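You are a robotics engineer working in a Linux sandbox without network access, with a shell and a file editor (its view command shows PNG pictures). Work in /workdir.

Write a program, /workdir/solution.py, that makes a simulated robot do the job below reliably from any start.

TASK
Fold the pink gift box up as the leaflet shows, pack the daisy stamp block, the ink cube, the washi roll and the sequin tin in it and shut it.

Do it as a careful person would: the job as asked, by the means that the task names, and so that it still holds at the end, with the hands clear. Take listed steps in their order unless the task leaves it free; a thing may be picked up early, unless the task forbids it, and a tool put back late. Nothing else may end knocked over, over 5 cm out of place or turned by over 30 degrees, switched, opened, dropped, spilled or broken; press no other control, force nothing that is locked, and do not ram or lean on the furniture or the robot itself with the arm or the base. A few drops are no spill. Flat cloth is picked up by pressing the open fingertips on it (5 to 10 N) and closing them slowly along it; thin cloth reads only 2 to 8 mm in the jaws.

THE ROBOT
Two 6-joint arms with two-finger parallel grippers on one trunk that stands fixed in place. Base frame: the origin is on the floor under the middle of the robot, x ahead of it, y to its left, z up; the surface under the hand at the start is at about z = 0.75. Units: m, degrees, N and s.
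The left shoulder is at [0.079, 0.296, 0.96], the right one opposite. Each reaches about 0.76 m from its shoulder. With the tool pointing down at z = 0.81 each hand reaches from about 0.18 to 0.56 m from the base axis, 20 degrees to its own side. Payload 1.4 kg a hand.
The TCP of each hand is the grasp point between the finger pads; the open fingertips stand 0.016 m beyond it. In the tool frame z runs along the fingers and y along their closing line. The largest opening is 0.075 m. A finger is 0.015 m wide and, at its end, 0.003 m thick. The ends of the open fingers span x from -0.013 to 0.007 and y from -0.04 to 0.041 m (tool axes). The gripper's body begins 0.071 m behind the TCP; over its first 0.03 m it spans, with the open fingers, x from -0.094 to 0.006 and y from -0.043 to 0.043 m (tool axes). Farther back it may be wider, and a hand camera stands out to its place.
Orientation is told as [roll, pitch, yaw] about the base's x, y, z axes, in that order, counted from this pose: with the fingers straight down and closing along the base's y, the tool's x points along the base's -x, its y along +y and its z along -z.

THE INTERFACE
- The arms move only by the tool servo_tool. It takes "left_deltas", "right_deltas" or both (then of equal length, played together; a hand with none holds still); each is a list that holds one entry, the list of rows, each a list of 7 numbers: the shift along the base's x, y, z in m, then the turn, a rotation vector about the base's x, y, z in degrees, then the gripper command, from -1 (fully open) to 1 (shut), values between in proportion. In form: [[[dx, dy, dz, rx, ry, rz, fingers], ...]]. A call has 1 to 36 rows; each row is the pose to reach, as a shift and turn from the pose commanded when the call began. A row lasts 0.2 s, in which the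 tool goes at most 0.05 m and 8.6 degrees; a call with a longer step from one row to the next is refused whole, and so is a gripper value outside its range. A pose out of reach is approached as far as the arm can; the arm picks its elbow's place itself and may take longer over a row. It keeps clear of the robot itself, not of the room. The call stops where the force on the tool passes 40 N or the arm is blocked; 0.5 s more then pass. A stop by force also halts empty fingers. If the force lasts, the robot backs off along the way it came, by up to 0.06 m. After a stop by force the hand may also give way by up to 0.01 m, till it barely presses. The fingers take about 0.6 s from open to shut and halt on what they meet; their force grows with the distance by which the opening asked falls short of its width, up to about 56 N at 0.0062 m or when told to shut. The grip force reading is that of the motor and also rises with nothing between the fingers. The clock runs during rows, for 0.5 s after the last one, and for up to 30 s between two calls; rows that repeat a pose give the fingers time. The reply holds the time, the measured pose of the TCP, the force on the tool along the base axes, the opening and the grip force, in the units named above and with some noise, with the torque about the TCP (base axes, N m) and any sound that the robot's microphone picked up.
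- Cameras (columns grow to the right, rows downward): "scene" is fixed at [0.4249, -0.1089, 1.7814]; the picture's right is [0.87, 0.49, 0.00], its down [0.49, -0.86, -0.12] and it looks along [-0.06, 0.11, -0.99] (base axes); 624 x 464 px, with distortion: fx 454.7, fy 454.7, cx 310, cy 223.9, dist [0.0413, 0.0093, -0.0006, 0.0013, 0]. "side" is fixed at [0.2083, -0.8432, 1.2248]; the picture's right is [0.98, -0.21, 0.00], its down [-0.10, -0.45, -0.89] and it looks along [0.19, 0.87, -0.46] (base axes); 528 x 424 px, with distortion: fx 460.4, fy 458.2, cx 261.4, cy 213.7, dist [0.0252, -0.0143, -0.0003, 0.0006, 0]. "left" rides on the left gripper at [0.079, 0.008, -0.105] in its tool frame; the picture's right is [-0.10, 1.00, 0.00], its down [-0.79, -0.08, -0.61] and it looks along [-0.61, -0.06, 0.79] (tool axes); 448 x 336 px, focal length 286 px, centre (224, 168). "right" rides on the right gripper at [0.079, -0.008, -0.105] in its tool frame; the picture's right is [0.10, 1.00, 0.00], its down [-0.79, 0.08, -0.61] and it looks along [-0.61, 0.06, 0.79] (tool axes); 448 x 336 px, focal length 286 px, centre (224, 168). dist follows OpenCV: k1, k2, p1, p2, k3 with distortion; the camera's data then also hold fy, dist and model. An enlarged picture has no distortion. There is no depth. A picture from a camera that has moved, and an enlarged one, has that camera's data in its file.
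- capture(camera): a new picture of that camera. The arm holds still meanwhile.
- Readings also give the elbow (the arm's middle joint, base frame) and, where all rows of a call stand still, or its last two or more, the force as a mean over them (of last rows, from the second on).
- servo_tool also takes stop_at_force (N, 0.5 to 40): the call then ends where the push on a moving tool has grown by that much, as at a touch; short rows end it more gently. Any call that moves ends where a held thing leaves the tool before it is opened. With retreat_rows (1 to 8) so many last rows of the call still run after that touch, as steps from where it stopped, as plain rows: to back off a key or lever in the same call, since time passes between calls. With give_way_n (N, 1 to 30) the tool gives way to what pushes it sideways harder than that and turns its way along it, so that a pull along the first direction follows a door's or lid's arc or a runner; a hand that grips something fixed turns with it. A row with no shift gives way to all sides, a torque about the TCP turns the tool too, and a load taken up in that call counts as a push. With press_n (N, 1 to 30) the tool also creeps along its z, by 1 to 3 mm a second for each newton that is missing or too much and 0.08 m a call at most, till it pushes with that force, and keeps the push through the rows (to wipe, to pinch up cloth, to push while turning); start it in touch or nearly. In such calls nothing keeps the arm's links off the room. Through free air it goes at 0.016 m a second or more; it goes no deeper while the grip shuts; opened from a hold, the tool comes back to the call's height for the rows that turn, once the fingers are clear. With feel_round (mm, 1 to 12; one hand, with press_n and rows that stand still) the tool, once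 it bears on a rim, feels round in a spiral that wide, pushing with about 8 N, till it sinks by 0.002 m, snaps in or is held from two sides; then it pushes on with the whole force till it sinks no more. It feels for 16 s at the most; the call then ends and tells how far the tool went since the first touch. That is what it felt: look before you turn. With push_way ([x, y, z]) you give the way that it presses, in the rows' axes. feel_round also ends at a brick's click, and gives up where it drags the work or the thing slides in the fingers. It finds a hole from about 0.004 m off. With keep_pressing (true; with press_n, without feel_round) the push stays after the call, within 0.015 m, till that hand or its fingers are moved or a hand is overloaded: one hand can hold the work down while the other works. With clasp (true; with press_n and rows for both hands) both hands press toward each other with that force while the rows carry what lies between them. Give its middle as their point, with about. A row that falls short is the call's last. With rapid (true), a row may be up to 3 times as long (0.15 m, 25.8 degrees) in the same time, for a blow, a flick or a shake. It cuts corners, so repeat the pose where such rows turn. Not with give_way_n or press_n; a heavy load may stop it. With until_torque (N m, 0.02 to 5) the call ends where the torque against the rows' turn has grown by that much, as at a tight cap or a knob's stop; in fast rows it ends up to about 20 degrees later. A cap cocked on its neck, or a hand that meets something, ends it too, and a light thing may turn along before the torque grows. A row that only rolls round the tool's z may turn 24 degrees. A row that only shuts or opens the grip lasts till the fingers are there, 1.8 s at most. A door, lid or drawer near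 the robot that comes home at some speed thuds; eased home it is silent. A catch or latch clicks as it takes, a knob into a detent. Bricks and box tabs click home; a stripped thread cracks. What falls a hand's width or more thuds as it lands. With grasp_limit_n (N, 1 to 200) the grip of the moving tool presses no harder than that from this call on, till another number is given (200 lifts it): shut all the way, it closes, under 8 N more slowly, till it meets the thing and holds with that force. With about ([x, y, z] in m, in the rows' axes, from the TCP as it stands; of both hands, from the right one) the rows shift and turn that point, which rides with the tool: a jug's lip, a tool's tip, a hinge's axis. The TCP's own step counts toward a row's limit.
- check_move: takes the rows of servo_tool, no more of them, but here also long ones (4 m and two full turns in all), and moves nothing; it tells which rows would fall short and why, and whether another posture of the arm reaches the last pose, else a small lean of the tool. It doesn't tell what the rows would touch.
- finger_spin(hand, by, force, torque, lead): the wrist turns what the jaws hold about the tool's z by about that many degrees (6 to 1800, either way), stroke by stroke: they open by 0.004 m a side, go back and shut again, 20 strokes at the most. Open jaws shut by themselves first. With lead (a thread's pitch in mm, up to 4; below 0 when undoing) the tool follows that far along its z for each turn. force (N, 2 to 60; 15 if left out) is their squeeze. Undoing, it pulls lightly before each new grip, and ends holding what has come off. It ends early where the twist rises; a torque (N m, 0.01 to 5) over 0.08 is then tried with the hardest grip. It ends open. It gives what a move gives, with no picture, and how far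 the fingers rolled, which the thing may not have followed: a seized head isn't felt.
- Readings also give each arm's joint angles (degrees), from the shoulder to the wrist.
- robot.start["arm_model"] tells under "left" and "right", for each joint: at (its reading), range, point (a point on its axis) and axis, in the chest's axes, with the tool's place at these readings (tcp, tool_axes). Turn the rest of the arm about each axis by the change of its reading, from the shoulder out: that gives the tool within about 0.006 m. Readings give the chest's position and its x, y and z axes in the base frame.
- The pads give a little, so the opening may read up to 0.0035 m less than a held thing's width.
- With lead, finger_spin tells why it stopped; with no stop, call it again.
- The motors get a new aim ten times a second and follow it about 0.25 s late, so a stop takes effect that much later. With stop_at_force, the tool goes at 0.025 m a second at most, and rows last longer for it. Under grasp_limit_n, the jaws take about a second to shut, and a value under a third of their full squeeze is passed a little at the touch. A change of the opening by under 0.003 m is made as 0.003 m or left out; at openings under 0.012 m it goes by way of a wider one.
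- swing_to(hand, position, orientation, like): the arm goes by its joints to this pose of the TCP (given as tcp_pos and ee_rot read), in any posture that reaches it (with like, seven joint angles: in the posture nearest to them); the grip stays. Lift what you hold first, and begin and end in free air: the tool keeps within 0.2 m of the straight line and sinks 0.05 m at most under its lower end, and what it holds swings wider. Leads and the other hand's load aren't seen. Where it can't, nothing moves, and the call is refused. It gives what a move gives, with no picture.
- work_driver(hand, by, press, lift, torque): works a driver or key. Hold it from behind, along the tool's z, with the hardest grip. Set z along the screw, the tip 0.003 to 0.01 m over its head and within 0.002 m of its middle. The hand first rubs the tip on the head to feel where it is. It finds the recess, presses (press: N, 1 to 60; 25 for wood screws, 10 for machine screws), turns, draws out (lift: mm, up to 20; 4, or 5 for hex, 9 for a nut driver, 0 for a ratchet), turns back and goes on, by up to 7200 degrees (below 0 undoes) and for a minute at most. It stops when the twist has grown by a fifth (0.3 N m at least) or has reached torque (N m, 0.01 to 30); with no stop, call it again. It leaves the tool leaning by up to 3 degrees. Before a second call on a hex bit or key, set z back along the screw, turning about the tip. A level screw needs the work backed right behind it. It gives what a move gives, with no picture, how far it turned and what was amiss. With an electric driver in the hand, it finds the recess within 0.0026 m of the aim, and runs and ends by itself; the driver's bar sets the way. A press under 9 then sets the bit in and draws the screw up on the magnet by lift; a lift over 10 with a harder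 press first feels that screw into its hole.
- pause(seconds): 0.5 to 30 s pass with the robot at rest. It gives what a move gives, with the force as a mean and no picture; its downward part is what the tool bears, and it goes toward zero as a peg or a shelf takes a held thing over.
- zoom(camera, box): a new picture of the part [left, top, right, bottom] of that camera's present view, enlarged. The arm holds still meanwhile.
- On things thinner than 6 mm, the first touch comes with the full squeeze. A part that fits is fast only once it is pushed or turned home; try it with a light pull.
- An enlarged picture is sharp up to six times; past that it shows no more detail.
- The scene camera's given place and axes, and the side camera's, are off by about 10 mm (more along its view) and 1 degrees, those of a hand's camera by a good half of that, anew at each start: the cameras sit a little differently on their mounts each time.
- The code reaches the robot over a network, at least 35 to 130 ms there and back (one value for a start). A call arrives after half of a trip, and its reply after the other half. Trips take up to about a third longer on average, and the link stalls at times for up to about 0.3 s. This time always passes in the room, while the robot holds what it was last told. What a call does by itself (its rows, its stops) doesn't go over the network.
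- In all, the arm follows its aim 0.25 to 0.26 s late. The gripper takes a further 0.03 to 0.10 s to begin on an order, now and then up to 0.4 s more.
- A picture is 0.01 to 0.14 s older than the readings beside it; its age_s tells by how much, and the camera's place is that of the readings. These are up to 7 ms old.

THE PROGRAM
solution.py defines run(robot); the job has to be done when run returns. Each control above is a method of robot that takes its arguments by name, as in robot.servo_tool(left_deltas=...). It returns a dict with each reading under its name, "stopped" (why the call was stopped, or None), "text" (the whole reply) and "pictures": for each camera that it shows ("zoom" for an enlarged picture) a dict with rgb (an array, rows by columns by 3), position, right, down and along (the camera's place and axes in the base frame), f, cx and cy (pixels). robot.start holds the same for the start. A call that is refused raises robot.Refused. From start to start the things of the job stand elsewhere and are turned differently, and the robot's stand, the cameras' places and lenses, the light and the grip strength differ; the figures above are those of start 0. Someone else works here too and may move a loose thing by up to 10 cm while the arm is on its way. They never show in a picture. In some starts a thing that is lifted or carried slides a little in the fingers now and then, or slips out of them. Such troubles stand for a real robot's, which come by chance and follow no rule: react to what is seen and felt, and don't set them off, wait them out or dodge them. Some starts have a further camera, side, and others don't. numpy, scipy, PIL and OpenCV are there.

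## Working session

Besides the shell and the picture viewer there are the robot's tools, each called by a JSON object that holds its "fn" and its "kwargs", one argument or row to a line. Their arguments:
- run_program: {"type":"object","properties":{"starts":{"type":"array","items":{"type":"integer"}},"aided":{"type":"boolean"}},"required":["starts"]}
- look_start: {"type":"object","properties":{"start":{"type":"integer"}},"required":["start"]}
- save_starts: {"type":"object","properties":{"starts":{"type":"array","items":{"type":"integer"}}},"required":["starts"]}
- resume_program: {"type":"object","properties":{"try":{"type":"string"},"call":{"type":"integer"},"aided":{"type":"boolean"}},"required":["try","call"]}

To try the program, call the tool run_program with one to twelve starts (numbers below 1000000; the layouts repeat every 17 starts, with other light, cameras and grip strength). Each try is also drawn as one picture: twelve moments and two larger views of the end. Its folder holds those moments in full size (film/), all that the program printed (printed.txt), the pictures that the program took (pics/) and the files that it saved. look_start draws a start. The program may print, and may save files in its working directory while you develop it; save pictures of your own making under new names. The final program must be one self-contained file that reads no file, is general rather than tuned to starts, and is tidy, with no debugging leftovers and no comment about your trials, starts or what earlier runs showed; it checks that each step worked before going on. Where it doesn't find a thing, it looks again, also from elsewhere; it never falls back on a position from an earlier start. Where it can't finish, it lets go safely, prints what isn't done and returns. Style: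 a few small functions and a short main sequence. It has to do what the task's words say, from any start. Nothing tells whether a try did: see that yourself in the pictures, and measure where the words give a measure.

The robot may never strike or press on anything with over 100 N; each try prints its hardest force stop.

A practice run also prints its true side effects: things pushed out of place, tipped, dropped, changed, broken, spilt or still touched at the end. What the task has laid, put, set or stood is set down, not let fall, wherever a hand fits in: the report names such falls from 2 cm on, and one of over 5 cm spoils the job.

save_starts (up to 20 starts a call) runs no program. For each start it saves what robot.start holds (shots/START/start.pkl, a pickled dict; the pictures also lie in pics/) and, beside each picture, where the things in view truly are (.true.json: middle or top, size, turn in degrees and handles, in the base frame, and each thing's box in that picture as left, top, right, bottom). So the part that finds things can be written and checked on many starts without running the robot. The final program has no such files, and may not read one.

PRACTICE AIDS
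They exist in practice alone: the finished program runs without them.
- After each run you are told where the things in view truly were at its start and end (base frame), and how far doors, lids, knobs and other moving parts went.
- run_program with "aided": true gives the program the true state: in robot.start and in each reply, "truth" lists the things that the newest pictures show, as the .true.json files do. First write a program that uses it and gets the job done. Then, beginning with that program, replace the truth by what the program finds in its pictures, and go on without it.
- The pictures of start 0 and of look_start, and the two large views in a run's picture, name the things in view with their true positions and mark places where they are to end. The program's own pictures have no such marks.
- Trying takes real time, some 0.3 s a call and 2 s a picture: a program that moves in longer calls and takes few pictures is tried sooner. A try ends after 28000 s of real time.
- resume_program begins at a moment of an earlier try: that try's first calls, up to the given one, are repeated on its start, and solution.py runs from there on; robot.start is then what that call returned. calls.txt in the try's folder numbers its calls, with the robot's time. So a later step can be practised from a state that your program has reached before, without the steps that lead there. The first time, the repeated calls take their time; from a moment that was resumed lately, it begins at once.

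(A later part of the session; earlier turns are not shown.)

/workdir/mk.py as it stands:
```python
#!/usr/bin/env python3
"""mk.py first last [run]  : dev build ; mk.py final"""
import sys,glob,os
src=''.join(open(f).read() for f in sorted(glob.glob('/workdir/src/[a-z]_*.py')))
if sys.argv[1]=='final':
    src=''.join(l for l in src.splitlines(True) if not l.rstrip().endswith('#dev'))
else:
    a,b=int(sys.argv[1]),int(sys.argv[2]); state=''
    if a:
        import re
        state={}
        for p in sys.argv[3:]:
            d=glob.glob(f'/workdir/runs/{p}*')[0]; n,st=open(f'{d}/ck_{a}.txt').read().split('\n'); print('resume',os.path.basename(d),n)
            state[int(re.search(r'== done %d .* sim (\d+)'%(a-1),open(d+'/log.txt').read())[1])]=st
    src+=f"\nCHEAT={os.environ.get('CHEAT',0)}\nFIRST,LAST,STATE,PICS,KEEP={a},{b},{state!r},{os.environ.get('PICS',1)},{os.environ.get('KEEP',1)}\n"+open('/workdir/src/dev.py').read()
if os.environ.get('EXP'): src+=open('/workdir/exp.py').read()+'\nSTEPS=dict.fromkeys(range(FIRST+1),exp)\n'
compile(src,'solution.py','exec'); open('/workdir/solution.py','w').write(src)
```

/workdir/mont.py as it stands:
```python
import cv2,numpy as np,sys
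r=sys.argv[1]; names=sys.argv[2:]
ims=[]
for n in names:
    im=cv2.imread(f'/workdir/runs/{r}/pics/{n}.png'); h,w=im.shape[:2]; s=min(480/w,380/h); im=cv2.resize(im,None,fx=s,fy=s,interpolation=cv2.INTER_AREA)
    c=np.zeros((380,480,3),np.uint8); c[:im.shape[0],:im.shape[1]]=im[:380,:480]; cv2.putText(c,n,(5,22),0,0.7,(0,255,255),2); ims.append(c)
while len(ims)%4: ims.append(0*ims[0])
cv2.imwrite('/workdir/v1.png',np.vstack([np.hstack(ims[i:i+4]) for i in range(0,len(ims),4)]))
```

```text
truly, at the start (base frame, m): pink gift box middle [0.393, -0.133, 0.751], turned -165.0 degrees; daisy stamp block middle [0.547, 0.223, 0.768], turned -144.0 degrees; pink gift box inside top [0.393, -0.135, 0.753], turned -165.0 degrees; ink cube middle [0.478, 0.181, 0.768], turned -154.0 degrees; washi roll middle [0.5, 0.299, 0.768], turned 32.0 degrees; sequin tin middle [0.431, 0.257, 0.767], turned -138.0 degrees; pink gift box front wall middle [0.364, -0.026, 0.751], turned to -0.0 degrees (shut 90.0, open 0.0); pink gift box right front ear middle [0.247, -0.055, 0.751], turned to -0.0 degrees (shut 90.0, open 0.0); pink gift box wall top middle [0.357, 0.0, 0.751], turned to -0.0 degrees (shut 90.0, open 0.0); pink gift box right side middle [0.276, -0.164, 0.751], turned to 0.0 degrees (shut 90.0, open 0.0); pink gift box inner wall middle [0.35, 0.026, 0.751], turned to 0.0 degrees (shut 90.0, open 0.0); order board middle [0.489, 0.24, 0.754], turned -148.0 degrees; pink gift box left front ear middle [0.48, 0.006, 0.751], turned to -0.0 degrees (shut 90.0, open 0.0); pink gift box back wall middle [0.421, -0.24, 0.751], turned to -0.0 degrees (shut 90.0, open 0.0); pink gift box left side middle [0.509, -0.102, 0.751], turned to 0.0 degrees (shut 90.0, open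 0.0); pink gift box right back ear middle [0.304, -0.271, 0.751], turned to 0.0 degrees (shut 90.0, open 0.0)
truly, at the end (base frame, m): pink gift box middle [0.389, -0.145, 0.751], turned -177.0 degrees; daisy stamp block middle [0.35, -0.18, 0.763], turned -176.0 degrees; pink gift box inside top [0.39, -0.146, 0.753], turned -177.0 degrees; ink cube middle [0.429, -0.17, 0.763], turned -147.0 degrees; washi roll middle [0.348, -0.116, 0.763], turned -47.0 degrees; sequin tin middle [0.427, -0.115, 0.762], turned 149.0 degrees; pink gift box right back ear middle [0.324, -0.231, 0.776], turned to 89.4 degrees (shut 90.0, open 0.0); pink gift box back wall middle [0.394, -0.232, 0.776], turned to 87.5 degrees (shut 90.0, open 0.0); pink gift box left back ear middle [0.463, -0.225, 0.776], turned to 89.4 degrees (shut 90.0, open 0.0); pink gift box right lid wing middle [0.299, -0.154, 0.778], turned to 94.1 degrees (shut 90.0, open 0.0); pink gift box right side middle [0.293, -0.149, 0.776], turned to 89.6 degrees (shut 90.0, open 0.0); order board middle [0.488, 0.239, 0.754], turned -149.0 degrees; pink gift box lid middle [0.39, -0.152, 0.796], turned to 94.8 degrees (shut 90.0, open 0.0)
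truly, parts that move: pink gift box front wall turns from 90 (shut) to 0 (open) degrees: -0 at the start, -0.1 to 90.9 on the way, 89.4 at the end; pink gift box right front ear turns from 90 (shut) to 0 (open) degrees: -0 at the start, -23.1 to 150.3 on the way, 89.6 at the end; pink gift box wall top turns from 90 (shut) to 0 (open) degrees: -0 at the start, -0 to 98.2 on the way, 92.6 at the end; pink gift box right side turns from 90 (shut) to 0 (open) degrees: 0 at the start, 0 to 144.3 on the way, 89.6 at the end; pink gift box inner wall turns from 90 (shut) to 0 (open) degrees: 0 at the start, -0.1 to 111.5 on the way, 86.5 at the end; pink gift box left front ear turns from 90 (shut) to 0 (open) degrees: -0 at the start, -17.4 to 150.3 on the way, 89.6 at the end; pink gift box back wall turns from 90 (shut) to 0 (open) degrees: -0 at the start, -0.3 to 90.5 on the way, 87.5 at the end; pink gift box left side turns from 90 (shut) to 0 (open) degrees: 0 at the start, 0 to 142.2 on the way, 89.5 at the end
The box is folded, packed and shut.

start 172: the program ran to its end; ended at 1697 s after 718 calls; force stops 0; side effects: none; picture: runs/133_start172/film.png
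truly, at the start (base frame, m): pink gift box middle [0.389, -0.09, 0.751], turned 149.0 degrees; daisy stamp block middle [0.49, 0.223, 0.768], turned -167.0 degrees; pink gift box inside top [0.388, -0.092, 0.753], turned 149.0 degrees; ink cube middle [0.411, 0.211, 0.768], turned -177.0 degrees; washi roll middle [0.476, 0.312, 0.768], turned 9.0 degrees; sequin tin middle [0.397, 0.3, 0.767], turned -161.0 degrees; pink gift box right side middle [0.286, -0.027, 0.751], turned to 0.0 degrees (shut 90.0, open 0.0); pink gift box right back ear middle [0.229, -0.122, 0.751], turned to 0.0 degrees (shut 90.0, open 0.0); pink gift box right front ear middle [0.345, 0.069, 0.751], turned to -0.0 degrees (shut 90.0, open 0.0); pink gift box back wall middle [0.331, -0.185, 0.751], turned to -0.0 degrees (shut 90.0, open 0.0); pink gift box front wall middle [0.447, 0.004, 0.751], turned to -0.0 degrees (shut 90.0, open 0.0); pink gift box right lid wing middle [0.18, -0.22, 0.751], turned to 0.0 degrees (shut 90.0, open 0.0); pink gift box wall top middle [0.461, 0.028, 0.751], turned to -0.0 degrees (shut 90.0, open 0.0); pink gift box inner wall middle [0.475, 0.051, 0.751], turned to -0.0 degrees (shut 90.0, open 0.0); pink gift box lid middle [0.276, -0.275, 0.751], turned to -0.0 degrees (shut 90.0, open 0.0); pink gift box left side middle [0.492, -0.153, 0.751], turned to 0.0 degrees (shut 90.0, open 0.0)
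truly, at the end (base frame, m): pink gift box middle [0.398, -0.143, 0.751], turned -179.0 degrees; daisy stamp block middle [0.354, -0.175, 0.763], turned 106.0 degrees; pink gift box inside top [0.398, -0.145, 0.753], turned -179.0 degrees; ink cube middle [0.448, -0.191, 0.763], turned 106.0 degrees; washi roll middle [0.354, -0.114, 0.763], turned -75.0 degrees; pink gift box right back ear middle [0.329, -0.227, 0.776], turned to 89.4 degrees (shut 90.0, open 0.0); pink gift box back wall middle [0.399, -0.23, 0.776], turned to 87.5 degrees (shut 90.0, open 0.0); order board middle [0.443, 0.262, 0.754], turned -171.0 degrees; pink gift box left back ear middle [0.469, -0.225, 0.776], turned to 89.4 degrees (shut 90.0, open 0.0); pink gift box right lid wing middle [0.307, -0.149, 0.777], turned to 92.7 degrees (shut 90.0, open 0.0); pink gift box right side middle [0.301, -0.144, 0.776], turned to 89.6 degrees (shut 90.0, open 0.0); pink gift box lid middle [0.398, -0.15, 0.796], turned to 94.8 degrees (shut 90.0, open 0.0)
truly, parts that move: pink gift box right side turns from 90 (shut) to 0 (open) degrees: 0 at the start, 0 to 143.6 on the way, 89.6 at the end; pink gift box right back ear turns from 90 (shut) to 0 (open) degrees: 0 at the start, -21.1 to 151.2 on the way, 89.4 at the end; pink gift box right front ear turns from 90 (shut) to 0 (open) degrees: -0 at the start, -21.2 to 148.5 on the way, 89.6 at the end; pink gift box back wall turns from 90 (shut) to 0 (open) degrees: -0 at the start, -0.3 to 90.5 on the way, 87.5 at the end; pink gift box front wall turns from 90 (shut) to 0 (open) degrees: -0 at the start, -0.1 to 90.9 on the way, 89.4 at the end; pink gift box right lid wing turns from 90 (shut) to 0 (open) degrees: 0 at the start, 0 to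 155.6 on the way, 92.7 at the end; pink gift box wall top turns from 90 (shut) to 0 (open) degrees: -0 at the start, -0 to 98.2 on the way, 91.5 at the end; pink gift box inner wall turns from 90 (shut) to 0 (open) degrees: -0 at the start, -0.2 to 109.5 on the way, 87.7 at the end
The box is folded, packed and shut.

start 173: the program ran to its end; ended at 1090 s after 491 calls; force stops 0; side effects: none; picture: runs/133_start173/film.png
truly, at the start (base frame, m): pink gift box middle [0.552, -0.21, 0.751], turned 159.0 degrees; daisy stamp block middle [0.492, 0.154, 0.768], turned -45.0 degrees; pink gift box inside top [0.551, -0.212, 0.753], turned 159.0 degrees; ink cube middle [0.544, 0.093, 0.768], turned -55.0 degrees; washi roll middle [0.424, 0.095, 0.768], turned 131.0 degrees; sequin tin middle [0.476, 0.034, 0.767], turned -39.0 degrees; pink gift box right side middle [0.439, -0.167, 0.751], turned to 0.0 degrees (shut 90.0, open 0.0); pink gift box right back ear middle [0.4, -0.27, 0.751], turned to 0.0 degrees (shut 90.0, open 0.0); pink gift box right front ear middle [0.479, -0.062, 0.751], turned to -0.0 degrees (shut 90.0, open 0.0); pink gift box right lid wing middle [0.37, -0.375, 0.751], turned to 0.0 degrees (shut 90.0, open 0.0); pink gift box back wall middle [0.512, -0.313, 0.751], turned to -0.0 degrees (shut 90.0, open 0.0); pink gift box front wall middle [0.591, -0.106, 0.751], turned to -0.0 degrees (shut 90.0, open 0.0); order board middle [0.484, 0.094, 0.754], turned -49.0 degrees; pink gift box wall top middle [0.601, -0.081, 0.751], turned to -0.0 degrees (shut 90.0, open 0.0); pink gift box lid middle [0.475, -0.412, 0.751], turned to 0.0 degrees (shut 90.0, open 0.0); pink gift box inner wall middle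 [0.611, -0.056, 0.751], turned to 0.0 degrees (shut 90.0, open 0.0)
truly, at the end (base frame, m): pink gift box middle [0.396, -0.235, 0.751], turned 170.0 degrees; daisy stamp block middle [0.492, 0.154, 0.768], turned -45.0 degrees; pink gift box inside top [0.396, -0.237, 0.753], turned 170.0 degrees; ink cube middle [0.544, 0.093, 0.768], turned -55.0 degrees; washi roll middle [0.424, 0.095, 0.768], turned 131.0 degrees; sequin tin middle [0.476, 0.034, 0.767], turned -39.0 degrees; pink gift box right lid wing middle [0.25, -0.433, 0.751], turned to -0.0 degrees (shut 90.0, open 0.0); pink gift box lid flap middle [0.343, -0.548, 0.751], turned to 0.0 degrees (shut 90.0, open 0.0); pink gift box lid middle [0.36, -0.449, 0.752], turned to -0.0 degrees (shut 90.0, open 0.0); pink gift box right back ear middle [0.31, -0.306, 0.779], turned to 88.3 degrees (shut 90.0, open 0.0); pink gift box back wall middle [0.378, -0.345, 0.752], turned to 0.0 degrees (shut 90.0, open 0.0); pink gift box left lid wing middle [0.468, -0.47, 0.752], turned to 0.0 degrees (shut 90.0, open 0.0); pink gift box left back ear middle [0.455, -0.332, 0.78], turned to 85.1 degrees (shut 90.0, open 0.0); pink gift box right side middle [0.298, -0.218, 0.775], turned to 81.2 degrees (shut 90.0, open 0.0); pink gift box left side middle [0.496, -0.252, 0.775], turned to 80.1 degrees (shut 90.0, open 0.0); pink gift box right front ear middle [0.34, -0.141, 0.78], turned to 90.1 degrees (shut 90.0, open 0.0)
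truly, parts that move: pink gift box right side turns from 90 (shut) to 0 (open) degrees: 0 at the start, 0 to 143.6 on the way, 81.2 at the end; pink gift box right back ear turns from 90 (shut) to 0 (open) degrees: 0 at the start, -21.2 to 149.2 on the way, 88.3 at the end; pink gift box right front ear turns from 90 (shut) to 0 (open) degrees: -0 at the start, -21.2 to 151.1 on the way, 90.1 at the end; pink gift box right lid wing turns from 90 (shut) to 0 (open) degrees: 0 at the start, 0 to 0 on the way, -0 at the end; pink gift box back wall turns from 90 (shut) to 0 (open) degrees: -0 at the start, -0.2 to 0.1 on the way, 0 at the end; pink gift box front wall turns from 90 (shut) to 0 (open) degrees: -0 at the start, -0.1 to 30.6 on the way, 9.8 at the end; pink gift box wall top turns from 90 (shut) to 0 (open) degrees: -0 at the start, -0 to 154.6 on the way, 91.7 at the end; pink gift box lid turns from 90 (shut) to 0 (open) degrees: 0 at the start, -0.1 to 0.2 on the way, -0 at the end
Stopped: the front wall did not lock. Not done: locking the front wall, folding the lid's flaps, raising the back wall, packing, shutting the lid.
```

```bash
cd /workdir; for s in 162 167 173; do ls runs/133_start$s/pics | grep png | tail -26 | tr '\n' ' '; echo; done; sed -n '/^# -* shutting/,/^# -* the job/p' src/e_steps.py
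```

```text
666_zoom.png 667_zoom.png 669_left.png 676_left.png 677_zoom.png 683_zoom.png 684_zoom.png 685_zoom.png 688_left.png 694_right.png 696_zoom.png 697_zoom.png 699_left.png 706_left.png 707_zoom.png 712_zoom.png 714_left.png 716_zoom.png 769_left.png 771_zoom.png 779_left.png 781_zoom.png 790_left.png 792_zoom.png 800_left.png 802_zoom.png 
642_zoom.png 649_zoom.png 650_zoom.png 651_zoom.png 653_left.png 660_left.png 661_zoom.png 666_zoom.png 667_zoom.png 668_zoom.png 670_left.png 677_left.png 678_zoom.png 684_zoom.png 685_zoom.png 686_zoom.png 689_left.png 696_left.png 697_zoom.png 702_zoom.png 704_left.png 706_zoom.png 748_right.png 749_zoom.png 785_right.png 786_zoom.png 
235_right.png 236_zoom.png 247_zoom.png 258_right.png 259_zoom.png 270_right.png 271_zoom.png 284_zoom.png 296_left.png 297_zoom.png 308_left.png 309_zoom.png 331_right.png 333_right.png 334_zoom.png 383_right.png 386_zoom.png 401_right.png 403_right.png 404_zoom.png 448_right.png 450_zoom.png 492_right.png 495_zoom.png 538_right.png 540_zoom.png 
# ---------------------------------------------------------------- shutting

def hooked(tilt):
    """One finger leans on the front wall's inner edge, its tip in the box: place, turn, opening."""
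    return np.array([0, 78.4, 51.2]) - 10 * toward(90 - tilt), lean(tilt), (14 + 10 * sin(tilt)) / cos(tilt)


def behind_lid(back, lid):
    """Where the fingers push the lid. They slide down it as it goes over, which keeps the box from tipping."""
    return on_lid(back, lid, np.interp(back + lid, (34, 90, 120), (150, 126, 100)), -2)


def lower_lid(arm, lid, force):
    arm.follow(behind_lid(90, lid), lean(lid / 3 - 55), least=(0, -1, -force), most=(0, 4, 0))
    if lid in (12, 30, 60, 70, 76, 84): show(None, arm, lid)  #dev
    if arm.at()[2] - arm.aim()[2, 3] > 12:
        raise Stuck("the lid is caught")


def swing_lid_over(bench):
    """The left hand holds the front wall down while the right one pushes the lid up and over."""
    left, right, first, lid = bench.left, bench.right, bench.angles["back"], max(0, bench.angles["lid"])
    left.travel(bench.place, (0, 82, 62), lean(60), 42, -1)
    left.settle()
    left.touch()
    left.go(push=-20 * Z - 4 * Y)  # inward too, or the box tips over its front edge
    show(bench, left, 'hold')  #dev
    if left.at()[2] < 44:
        raise Stuck("the finger has slipped off the front wall")
    right.travel(bench.place, on_lid(first, lid, 190 - lid, -20 - lid / 2), lean(lid / 3 - 55), 0, 1, height=230)
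    right.plan(on_lid(first, lid, 150 - lid, -8))
    for back in np.linspace(first, 90, 7):
        right.plan(behind_lid(back, lid), push=toward(90 - back - lid))
    right.go(push=1.6 * Y - 0.6 * Z)
    for angle in np.arange(60, lid, -6)[::-1]:
        lower_lid(right, angle, 7)


def tuck_flap(left, right):
    """Guide the flap in behind the front wall, with a finger as a shoehorn."""
    left.go(push=0 * Z)
    left.go(*hooked(50), pace=5)
    show(None, left, 'horn')  #dev
    for lid in (64, 67, 70):
        lower_lid(right, lid, 1)
    for tilt in (42, 34, 26, 20):
        left.go(*hooked(tilt), pace=6)
    show(None, left, 'levered')  #dev
    for lid, tilt in ((73, 22), (76, 25), (79, 28), (82, 31), (84, 34)):
        left.go(*hooked(tilt))
        lower_lid(right, lid, 5)
    left.plan(gap=40).go(hooked(34)[0] + 70 * toward(56), pace=6)


def shut_lid(bench):
    left, right = bench.left, bench.right

    def down():
        return bench.angles["back"] + bench.angles["lid"]

    def attempt():
        if down() < 70:
            move_box(bench, *HANDY)
        if down() < 160:
            swing_lid_over(bench)
            tuck_flap(left, right)
        else:
            right.travel(bench.place, on_lid(90, down() - 90, 100, -15), lean(-27), 0, 1)
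        right.go(on_lid(90, 91, 100, -4), push=-4 * Z, pace=4)
        show(bench, right, 'pressed')  #dev
        bench.robot.pause(seconds=15)
        inspect(bench, left, "lid", 90 * Y)

    inspect(bench, left, "back", 0 * Z)
    until(bench, lambda: down() > 176, attempt, "the lid does not stay shut", 4, "lid")


# ---------------------------------------------------------------- the job
```

```bash
cd /workdir && sed -n 1,237p src/d_eye.py
```

```text
# ---------------------------------------------------------------- seeing

class View:
    """A picture, with the place of its camera and maps for finding the card's edges."""

    def __init__(self, picture, camera):
        self.rgb, self.camera = picture["rgb"], camera
        self.focal, self.centre = picture["f"], np.array([picture["cx"], picture["cy"]])
        r, g, b = cv2.GaussianBlur(self.rgb.astype(np.float32), (0, 0), 0.7).transpose(2, 0, 1)
        self.tint = 0.65 * r + 0.35 * b - g
        self.pink = self.tint / (g + 20)
        dark = cv2.morphologyEx(np.uint8(r < 62), cv2.MORPH_OPEN, np.ones((7, 7)))
        self.clear = 1 - cv2.dilate(dark, np.ones((9, 9))).astype(np.float32)

    def hide(self, joints):
        """Leave out what an arm with these joints covers."""
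        joints = apply(inv(self.camera), joints)
        for link in zip(joints, joints[1:]):
            width = 100 * self.focal / np.mean(link, 0)[2]
            cv2.polylines(self.clear, [np.int32(self.pixels(np.array(link)))], False, 0, int(width))

    def pixels(self, points):
        """Where points given in the camera's frame appear."""
        return points[..., :2] / np.maximum(points[..., 2:], 1) * self.focal + self.centre

    def nearest_edges(self, pixels, normals, reach):
        """How far along each normal the pink ends; very far where it does not."""
        t = np.arange(-reach - 3, reach + 3.1, 0.5)
        line = pixels[:, None] + normals[:, None] * t[:, None]
        tint, pink, clear = (sample(image, line) for image in (self.tint, self.pink, self.clear))
        drop = 1 - (0.6 * tint[:, 8:-4] + 0.4 * tint[:, 10:-2]) / np.maximum(tint[:, 2:-10], 1)
        slope = tint[:, 4:-8] - tint[:, 8:-4]
        good = (slope >= np.roll(slope, 1, 1)) & (slope > np.roll(slope, -1, 1)) & (slope > 2)
        good &= (pink[:, :-12] > 0.1) & (clear[:, 6:-6] + clear[:, 12:] > 1.99) & (drop > 0.3)
        merit = good * (1 + np.minimum(drop, 0.8) - 0.5 * abs(t[6:-6]) / reach)
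        near = merit.argmax(1)[:, None] + np.arange(3, 9)
        weight = np.take_along_axis(np.maximum(-np.diff(tint), 1e-6), near, 1)
        return np.where(good.any(1), (weight * t[near]).sum(1) / weight.sum(1) + 0.25, 1e4)


def sample(image, pixels):
    return cv2.remap(image, np.float32(pixels - 0.5), None, cv2.INTER_LINEAR)


def on_rim(poses, offset=0, face=RIM_FACE):
    """The rim points of the panels; poses and points are in a camera's frame."""
    facing = -np.sign((poses[:, :3, 2] * poses[:, :3, 3]).sum(1))
    points = RIM + offset + HALF_CARD * np.outer(face * facing[RIM_PANEL], Z)
    return np.einsum("nij,nj->ni", poses[RIM_PANEL, :3, :3], points) + poses[RIM_PANEL, :3, 3]


def card_depth(poses, points):
    """At what fraction of the way to each point the line of sight first meets card."""
    depth = np.full(len(points), np.inf)
    for back, panel in zip(inv(poses), PANELS.values()):
        rays = points @ back[:3, :3].T
        t = (np.sign(back[2, 3]) * HALF_CARD - back[2, 3]) / (rays[:, 2] + 1e-9)
        met = (t > 0) & inside(panel[3], back[:3, 3] + rays * t[:, None])
        depth[met] = np.minimum(depth, t)[met]
    return depth


def on_card(view, poses, pixels):
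    return np.isfinite(card_depth(poses, np.insert(pixels - view.centre, 2, view.focal, axis=1)))


def missing_card(view, poses):
    """How much card these poses put where the view shows none."""
    bare = cv2.erode(np.uint8(view.pink < 0.08), np.ones((9, 9))) * view.clear
    return on_card(view, poses, np.argwhere(bare[4::8, 4::8])[:, ::-1] * 8 + 4.5).sum()


def measure_edges(view, poses, reach):
    """The rim points where the pink should be seen to end: number, pixel, normal, offset of the edge seen."""
    points, outer = on_rim(poses), on_rim(poses, RIM_NORMAL)
    pixels, distances = view.pixels(points), norm(points, axis=1)
    cut_shows = RIM_CUT & (((outer - points) * points).sum(1) < -0.25 * distances)
    across = view.pixels(np.where(cut_shows[:, None], on_rim(poses, 0, -RIM_FACE), outer)) - pixels
    normals = (view.pixels(on_rim(poses, np.cross(Z, RIM_NORMAL))) - pixels) @ [[0, -1], [1, 0]]
    normals *= (np.sign((across * normals).sum(1)) / (norm(normals, axis=1) + 1e-9))[:, None]
    within, beyond = (on_card(view, poses, pixels + step * normals) for step in (-4, 5))
    shown = (card_depth(poses, points) > 1 - 2 / distances) & (points[:, 2] > 30) & within
    shown &= cut_shows | (RIM_FACE > 0) & ~beyond
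    shown = np.flatnonzero(shown & (sample(view.clear, pixels[None])[0] > 0.99))
    offsets = view.nearest_edges(pixels[shown], normals[shown], reach) if len(shown) else np.zeros(0)
    return shown, pixels[shown], normals[shown], offsets


def extent(pixels):
    """How much edge these pixels stand for; where they crowd together they count once."""
    return (1 / np.exp(-(cdist(pixels, pixels) / 6) ** 2).sum(1)).sum()


def fit_edges(views, model, spread, x, reaches):
    """Fit x so that model(x), the panel poses in each view's frame, lies on the edges seen.

    Returns x and a score that weighs the edges met against those missed.
    """
    for reach in reaches:
        now, moved = model(x), [model(x + 0.01 * e) for e in np.eye(len(x))]
        found = []
        for k, view in enumerate(views):
            shown, pixels, normals, offsets = measure_edges(view, now[k], reach)
            J = [((view.pixels(on_rim(m[k])[shown]) - pixels) * normals).sum(1) * 100 for m in moved]
            found.append((np.transpose(J), offsets, pixels + 1e4 * k))
        (J, offsets, pixels), step = map(np.concatenate, zip(*found)), 0 * x
        for sharpness in range(2, 8):
            weight = (2 / reach / (1 + ((offsets - J @ step) * sharpness / reach) ** 2)) ** 2
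            known = J.T @ (J * weight[:, None]) + np.diag(spread ** -2.0)
            step = np.linalg.solve(known, J.T @ (weight * offsets) - x / spread ** 2)
        x = x + step
    met = abs(offsets - J @ step) < 1.5
    return x, extent(pixels[met]) - 0.7 * extent(pixels[~met])


CELL = 4
GRID = np.stack(np.meshgrid(np.arange(0, 900, CELL), np.arange(-800, 600, CELL), [0], indexing="ij"), -1)[:, :, 0]


def from_above(view, image, height, grid=GRID):
    return sample(image, view.pixels(apply(inv(view.camera), grid + height * Z)))


# How far the scene camera, then each view from a hand, may be shifted and turned.
CAMERA_SPREAD = [1, 1, 0.1, 0.01, 0.01, 0.01] + [1.5, 1.5, 1.5, 0.4, 0.4, 0.4] * 2
# Creases that move together, and how they may stand.
STATES = {"front": [("front", "top", "inner"), (0, 0, 0), (0, 16, 0), (25, 16, 0), (50, 16, 0),
                    (52, 55, 10), (52, 55, 55), (90, 82, 97)],
          "lid": [("lid", "back", "flap"), (94, 88, 86), (86, 89, 90), (75, 89, 80),
                  *((lid, back, 70) for lid in (0, 20, 40, 60) for back in (35, 60, 85))]}


class Bench:
    """The robot's arms and cameras, and what is known of the box."""

    def __init__(self, robot):
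        self.robot, self.left, self.right = robot, Arm(robot, "left"), Arm(robot, "right")
        self.left.other, self.right.other = self.right, self.left
        self.scene, self.scene_fix = robot.start["pictures"]["scene"], np.eye(4)
        self.place, self.angles = np.eye(4), dict.fromkeys(PANELS, 0.0)

    def scene_view(self, points=None):
        """An undistorted picture from the scene camera, enlarged to the given points."""
        size = np.array(self.scene["rgb"].shape[1::-1])
        corners = np.array([0 * size, size])
        if points is not None:
            whole = View(self.scene, self.scene_fix @ stated_pose(self.scene))
            pixels = whole.pixels(apply(inv(whole.camera), points))
            corners = np.clip([pixels.min(0) - 25, pixels.max(0) + 25], [[0], [40]], [size - 40, size])
        picture = self.robot.zoom(camera="scene", box=corners.astype(int).ravel().tolist())["pictures"]["zoom"]
        view = View(picture, self.scene_fix @ stated_pose(picture))
        for arm in self.left, self.right:
            view.hide(arm.chain(arm.q)[1][1:4])
        return view

    def hand_view(self, arm):
        picture = self.robot.capture(camera=arm.name)["pictures"][arm.name]
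        posture = arm.solve(stated_pose(picture) @ inv(arm.stated_mount), arm.q, False)[0], arm.way
        view = View(picture, arm.true_camera(*posture, arm.errors))
        view.posture = posture
        return view

    def crease(self, name):
        """A frame on a panel's crease: x points into the parent panel, z out of its inner face."""
        parent, out, distance, _ = PANELS[name]
        T = panel_poses(self.place, self.angles)[list(PANELS).index(parent)]
        return T @ pose(distance * out, np.c_[-out, np.cross(out, Z), Z])

    def card(self):
        return on_rim(panel_poses(self.place, self.angles))

    def middle(self, name):
        """A panel's middle in the box's frame."""
        return apply(inv(self.place), self.card()[RIM_PANEL == list(PANELS).index(name)].mean(0))

    def search(self, view, turns=180):
        """Where the box lies roughly, by its shape from above."""
        seen = np.float32(from_above(view, view.pink, 3) > 0.15) - 0.5 * from_above(view, view.clear, 3)
        slant = (self.place - view.camera)[:2, 3] / view.camera[2, 3]
        matches = []
        for yaw in yaw_of(self.place) + np.arange(-turns, turns, 4):
            shape = np.zeros((181, 181), np.float32)
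            for T, panel in zip(panel_poses(pose(R=turn(Z, yaw)), self.angles), PANELS.values()):
                corners = panel[3] @ T[:3, :2].T + T[:3, 3]
                cv2.fillPoly(shape, [np.int32((corners[:, :2] + corners[:, 2:] * slant)[:, ::-1] / CELL + 90.5)], 1)
            overlap = cv2.filter2D(seen, -1, shape, borderType=cv2.BORDER_CONSTANT)
            matches.append((overlap.max(), yaw, overlap.argmax()))
        _, yaw, cell = max(matches)
        return pose(GRID.reshape(-1, 3)[cell], turn(Z, yaw))

    def guesses(self, name):
        """How a crease, and those that move with it, may stand."""
        if name in STATES:
            return [dict(zip(STATES[name][0], state)) for state in STATES[name][1:]]
        side = {PANELS[name][0]: self.angles[PANELS[name][0]]} if name.endswith("ear") else {}
        return [{name: angle, **side} for angle in range(0, 91, 10)]

    def fit(self, views, place, guess):
        """The box that fits the views best near a guess: its score, the card it lacks, its place and its creases."""
        angles = {**self.angles, **guess}
        names = [name for name in PANELS if name in guess or name.endswith("ear") or angles[name] > 5]
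        spread = np.r_[20, 20, 8, [12 if name in guess else 3 for name in names], CAMERA_SPREAD[:6 * len(views)]]

        def box(x):
            changed = {name: angles[name] + change for name, change in zip(names, x[3:])}
            return place @ pose((x[0], x[1], 0), turn(Z, x[2])), {**angles, **changed}

        def model(x):
            poses, errors = panel_poses(*box(x)), x[3 + len(names):].reshape(-1, 6)
            return [inv(view.camera @ nudge(error)) @ poses for view, error in zip(views, errors)]

        x, score = fit_edges(views, model, spread, 0 * spread, (30, 20, 12, 7, 4, 3))
        place, angles = box(x)
        self.last_x = {**getattr(self, 'last_x', {}), score: x[9 + len(names):]}  #dev
        return score, sum(map(missing_card, views, model(x))), place, {name: angles[name] for name in guess}

    def look(self, name=None, *hand_views):
        """Measure where the box lies and how far a crease is folded, from above and from the hands."""
        views = [self.scene_view(self.card()), *hand_views]
        keep('look', views=[(cv2.imencode('.jpg', v.rgb, [1, 97])[1].ravel(), v.focal, v.centre, v.camera) for v in views], place=self.place, angles=dict(self.angles), name=name, truth=self.robot.truth, to_mine=getattr(self, 'to_mine', None), joints=[a.chain(a.q)[1] for a in (self.left, self.right)])  #dev
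        self.last_x = {}  #dev
        found = self.search(views[0], 32)
        places = [self.place, found] if norm(between(self.place, found)) > 20 else [self.place]
        if len(places) > 1: log('  elsewhere?', between(self.place, found))  #dev
        fits = [self.fit(views, place, guess) for place in places for guess in (self.guesses(name) if name else [{}])]
        far_apart = name in STATES  # only then is missing card more than a view's own error
        score, _, place, angles = max(fits, key=lambda fit: fit[0] - far_apart * fit[1])
        if score < 10:
            log('  look#%d low' % _kept[0], score)  #dev
            raise Stuck("the box is not seen as it should be")
        self.place = place
        self.angles.update(angles)
        report(self, list(angles), score, self.last_x[score])  #dev
        return views[0]
```

```bash
cd /workdir && python3 - 133_start162 712_zoom 714_left 716_zoom 769_left 771_zoom 779_left 781_zoom 802_zoom < mont.py && cp v1.png t1.png && python3 - 133_start167 702_zoom 704_left 706_zoom 748_right 749_zoom 785_right 786_zoom < mont.py; tail -92 runs/133_start162/calls.txt | awk '{printf "%s %s %s | ", $1,$2,substr($4,1,2)}'; echo; echo; tail -90 runs/133_start167/calls.txt | awk '{printf "%s %s %s | ", $1,$2,substr($4,1,2)}'
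```

```text
651 1616.2 se | 652 1617.4 se | 653 1620.2 se | 654 1627.8 se | 655 1627.9 zo | 656 1636.0 se | 657 1636.1 ca | 658 1643.3 se | 659 1643.4 zo | 660 1654.4 se | 661 1655.2 se | 662 1656.0 se | 663 1656.7 se | 664 1657.5 se | 665 1658.3 se | 666 1659.1 se | 667 1659.8 se | 668 1660.6 se | 669 1661.5 se | 670 1663.5 se | 671 1669.3 se | 672 1674.7 se | 673 1675.7 se | 674 1676.7 se | 675 1677.7 se | 676 1678.7 se | 677 1679.6 se | 678 1680.6 se | 679 1681.6 se | 680 1682.6 se | 681 1683.6 se | 682 1684.7 se | 683 1687.3 se | 684 1689.1 se | 685 1690.1 se | 686 1691.1 se | 687 1692.1 se | 688 1693.5 se | 689 1694.9 se | 690 1696.3 se | 691 1697.5 se | 692 1698.2 se | 693 1699.2 se | 694 1700.0 se | 695 1701.0 se | 696 1702.3 se | 697 1703.3 se | 698 1704.2 se | 699 1705.2 se | 700 1706.0 se | 701 1706.9 se | 702 1710.3 se | 703 1711.5 se | 704 1727.1 pa | 705 1727.9 se | 706 1729.0 se | 707 1735.9 se | 708 1741.1 se | 709 1747.9 se | 710 1748.0 ca | 711 1754.2 se | 712 1754.3 zo | 713 1769.0 se | 714 1770.7 se | 715 1786.3 pa | 716 1787.1 se | 717 1788.3 se | 718 1793.9 se | 719 1800.8 se | 720 1800.8 ca | 721 1806.9 se | 722 1807.0 zo | 723 1817.3 se | 724 1819.1 se | 725 1834.7 pa | 726 1835.5 se | 727 1836.6 se | 728 1842.5 se | 729 1849.1 se | 730 1849.2 ca | 731 1855.2 se | 732 1855.3 zo | 733 1865.7 se | 734 1867.5 se | 735 1883.0 pa | 736 1883.8 se | 737 1885.0 se | 738 1890.6 se | 739 1897.0 se | 740 1897.1 ca | 741 1903.1 se | 742 1903.2 zo | 

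640 1546.3 se | 641 1546.4 ca | 642 1546.5 zo | 643 1548.7 se | 644 1549.9 se | 645 1552.8 se | 646 1560.2 se | 647 1560.2 zo | 648 1568.2 se | 649 1568.2 ca | 650 1575.6 se | 651 1575.7 zo | 652 1586.4 se | 653 1587.1 se | 654 1587.9 se | 655 1588.8 se | 656 1589.6 se | 657 1590.3 se | 658 1591.1 se | 659 1591.9 se | 660 1592.6 se | 661 1593.4 se | 662 1595.4 se | 663 1601.5 se | 664 1607.0 se | 665 1607.9 se | 666 1609.0 se | 667 1610.0 se | 668 1611.0 se | 669 1611.9 se | 670 1612.9 se | 671 1613.9 se | 672 1614.8 se | 673 1615.8 se | 674 1616.8 se | 675 1618.8 se | 676 1620.5 se | 677 1621.5 se | 678 1622.5 se | 679 1623.5 se | 680 1624.9 se | 681 1626.8 se | 682 1628.7 se | 683 1629.8 se | 684 1630.6 se | 685 1631.8 se | 686 1632.7 se | 687 1633.8 se | 688 1635.2 se | 689 1636.3 se | 690 1643.8 se | 691 1648.8 se | 692 1649.0 ca | 693 1649.0 zo | 694 1661.5 se | 695 1662.2 se | 696 1663.0 se | 697 1663.8 se | 698 1664.5 se | 699 1665.5 se | 700 1666.3 se | 701 1667.2 se | 702 1668.0 se | 703 1668.8 se | 704 1670.8 se | 705 1676.0 se | 706 1681.2 se | 707 1682.2 se | 708 1683.2 se | 709 1684.2 se | 710 1685.1 se | 711 1687.1 se | 712 1688.9 se | 713 1689.8 se | 714 1690.8 se | 715 1691.8 se | 716 1693.2 se | 717 1695.0 se | 718 1696.5 se | 719 1697.9 se | 720 1698.7 se | 721 1699.7 se | 722 1700.5 se | 723 1701.5 se | 724 1702.8 se | 725 1704.0 se | 726 1711.4 se | 727 1716.6 se | 728 1716.8 ca | 729 1716.8 zo | 
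```

View /workdir/t1.png

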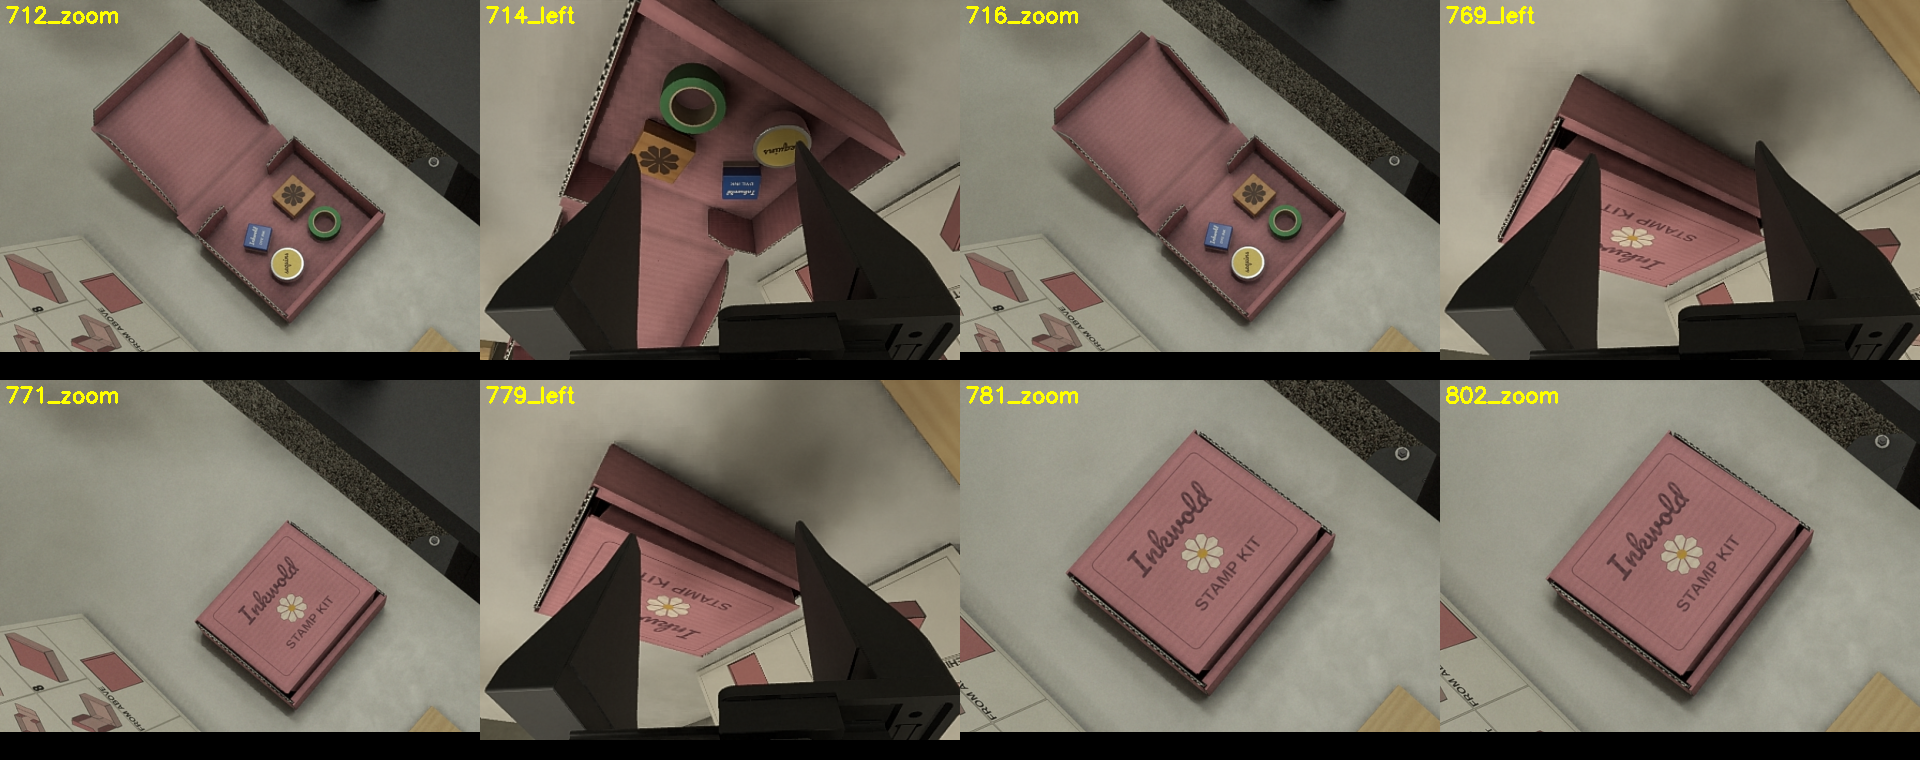

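View /workdir/v1.png

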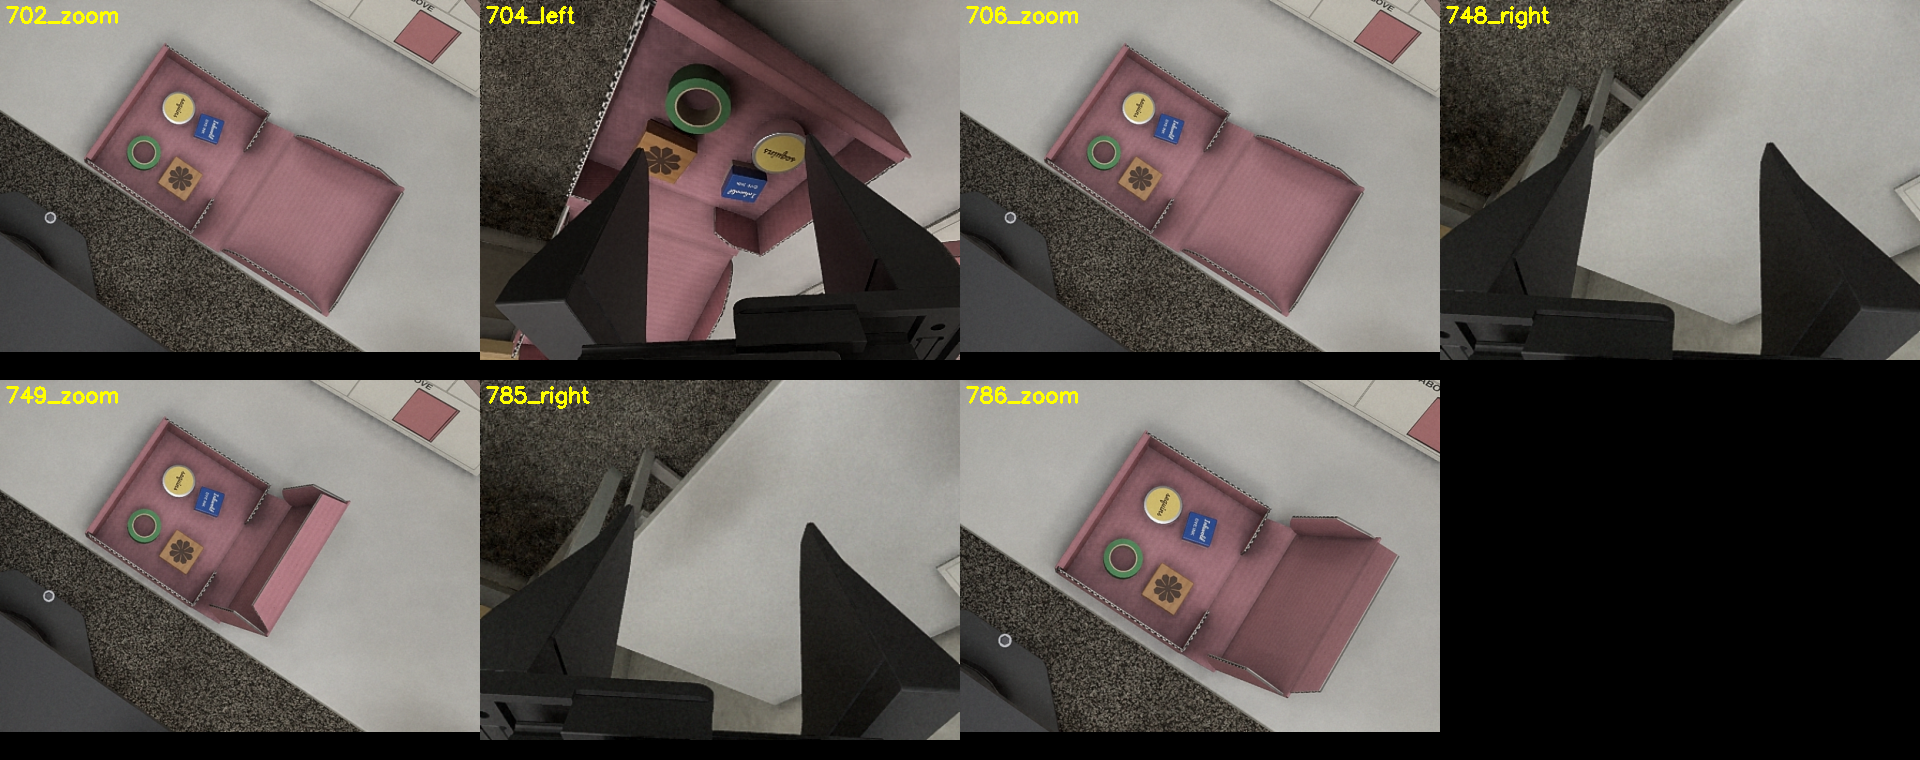

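```bash
cd /workdir && python3 - 133_start173 333_right 334_zoom 383_right 386_zoom 403_right 404_zoom 448_right 450_zoom 492_right 495_zoom 538_right 540_zoom < mont.py; sed -n '295,491p' runs/133_start173/calls.txt | awk '{printf "%s %s %s | ", $1,$2,substr($4,1,2)}' | cut -c1-2200; echo; sed -n '/^# -* .*front wall/,/^# -* packing/p' src/e_steps.py;  PICS=1 KEEP=1 ./mk.py 0 7
```

```text
295 734.5 sw | 296 739.0 se | 297 740.2 se | 298 741.0 se | 299 741.8 se | 300 742.5 se | 301 744.5 se | 302 745.4 se | 303 746.2 sw | 304 753.6 se | 305 754.4 se | 306 755.1 se | 307 755.9 se | 308 757.6 se | 309 758.6 se | 310 759.5 se | 311 760.7 se | 312 761.9 se | 313 762.8 se | 314 763.8 se | 315 764.8 se | 316 766.2 se | 317 767.2 se | 318 768.2 se | 319 769.1 se | 320 770.1 se | 321 771.6 se | 322 772.5 se | 323 773.5 se | 324 775.0 se | 325 775.9 se | 326 776.9 se | 327 777.9 se | 328 779.4 se | 329 780.3 se | 330 781.3 se | 331 783.5 se | 332 785.2 se | 333 787.8 se | 334 788.7 se | 335 790.7 se | 336 798.5 se | 337 799.2 se | 338 803.8 se | 339 808.8 se | 340 808.9 ca | 341 813.9 se | 342 813.9 zo | 343 822.5 se | 344 823.2 se | 345 824.0 se | 346 824.8 se | 347 825.5 se | 348 826.3 se | 349 827.0 se | 350 827.8 se | 351 828.5 se | 352 829.3 se | 353 839.0 se | 354 842.4 se | 355 844.6 se | 356 848.6 se | 357 848.6 ca | 358 851.6 se | 359 851.7 ca | 360 851.8 zo | 361 860.2 se | 362 861.0 se | 363 861.7 se | 364 862.5 se | 365 863.2 se | 366 865.2 se | 367 873.0 se | 368 873.8 se | 369 874.6 se | 370 875.3 se | 371 877.1 se | 372 878.1 se | 373 879.0 se | 374 880.2 se | 375 881.2 se | 376 882.1 se | 377 883.2 se | 378 884.1 se | 379 885.1 se | 380 886.1 se | 381 887.0 se | 382 888.0 se | 383 889.0 se | 384 889.9 se | 385 891.4 se | 386 892.4 se | 387 893.9 se | 388 895.4 se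 | 389 896.4 se | 390 897.4 se | 391 898.4 se | 392 899.9 se | 393 901.4 se | 394 904.1 se | 395 906.8 se | 396 907.5 se | 397 909.5 se | 398 917.4 se | 399 918.2 se | 400 922.8 se | 401 927.8 se | 402 927.8 ca | 403 932.9 se | 404 933.0 zo | 405 940.4 se | 406 941.2 se | 407 941.9 se | 408 942.7 se | 409 943.5 se | 410 945.4 se | 411 953.4 se | 412 954.2 se | 413 955.1 se | 414 955.9 se | 415 957.7 se | 416 958.6 se | 417 959.6 se | 418 960.5 se | 419 961.5 se | 420 962.5 se | 421 963.5 se | 422 964.4 se | 423 965.4 se | 424 966.4 se | 425 967.3 se | 426 968.3 se | 427 969.2 se | 428 970.2 se | 429 971.2 se | 430 972.1 se | 431 973.1 se | 432 974.1 se | 433 975.0 se | 434 976.0 se | 435 977.5 se | 436 979.0 se | 437 981.7 se | 438 984.2 se | 439 985.0 se | 440 987.0 se | 441 994.8 
```

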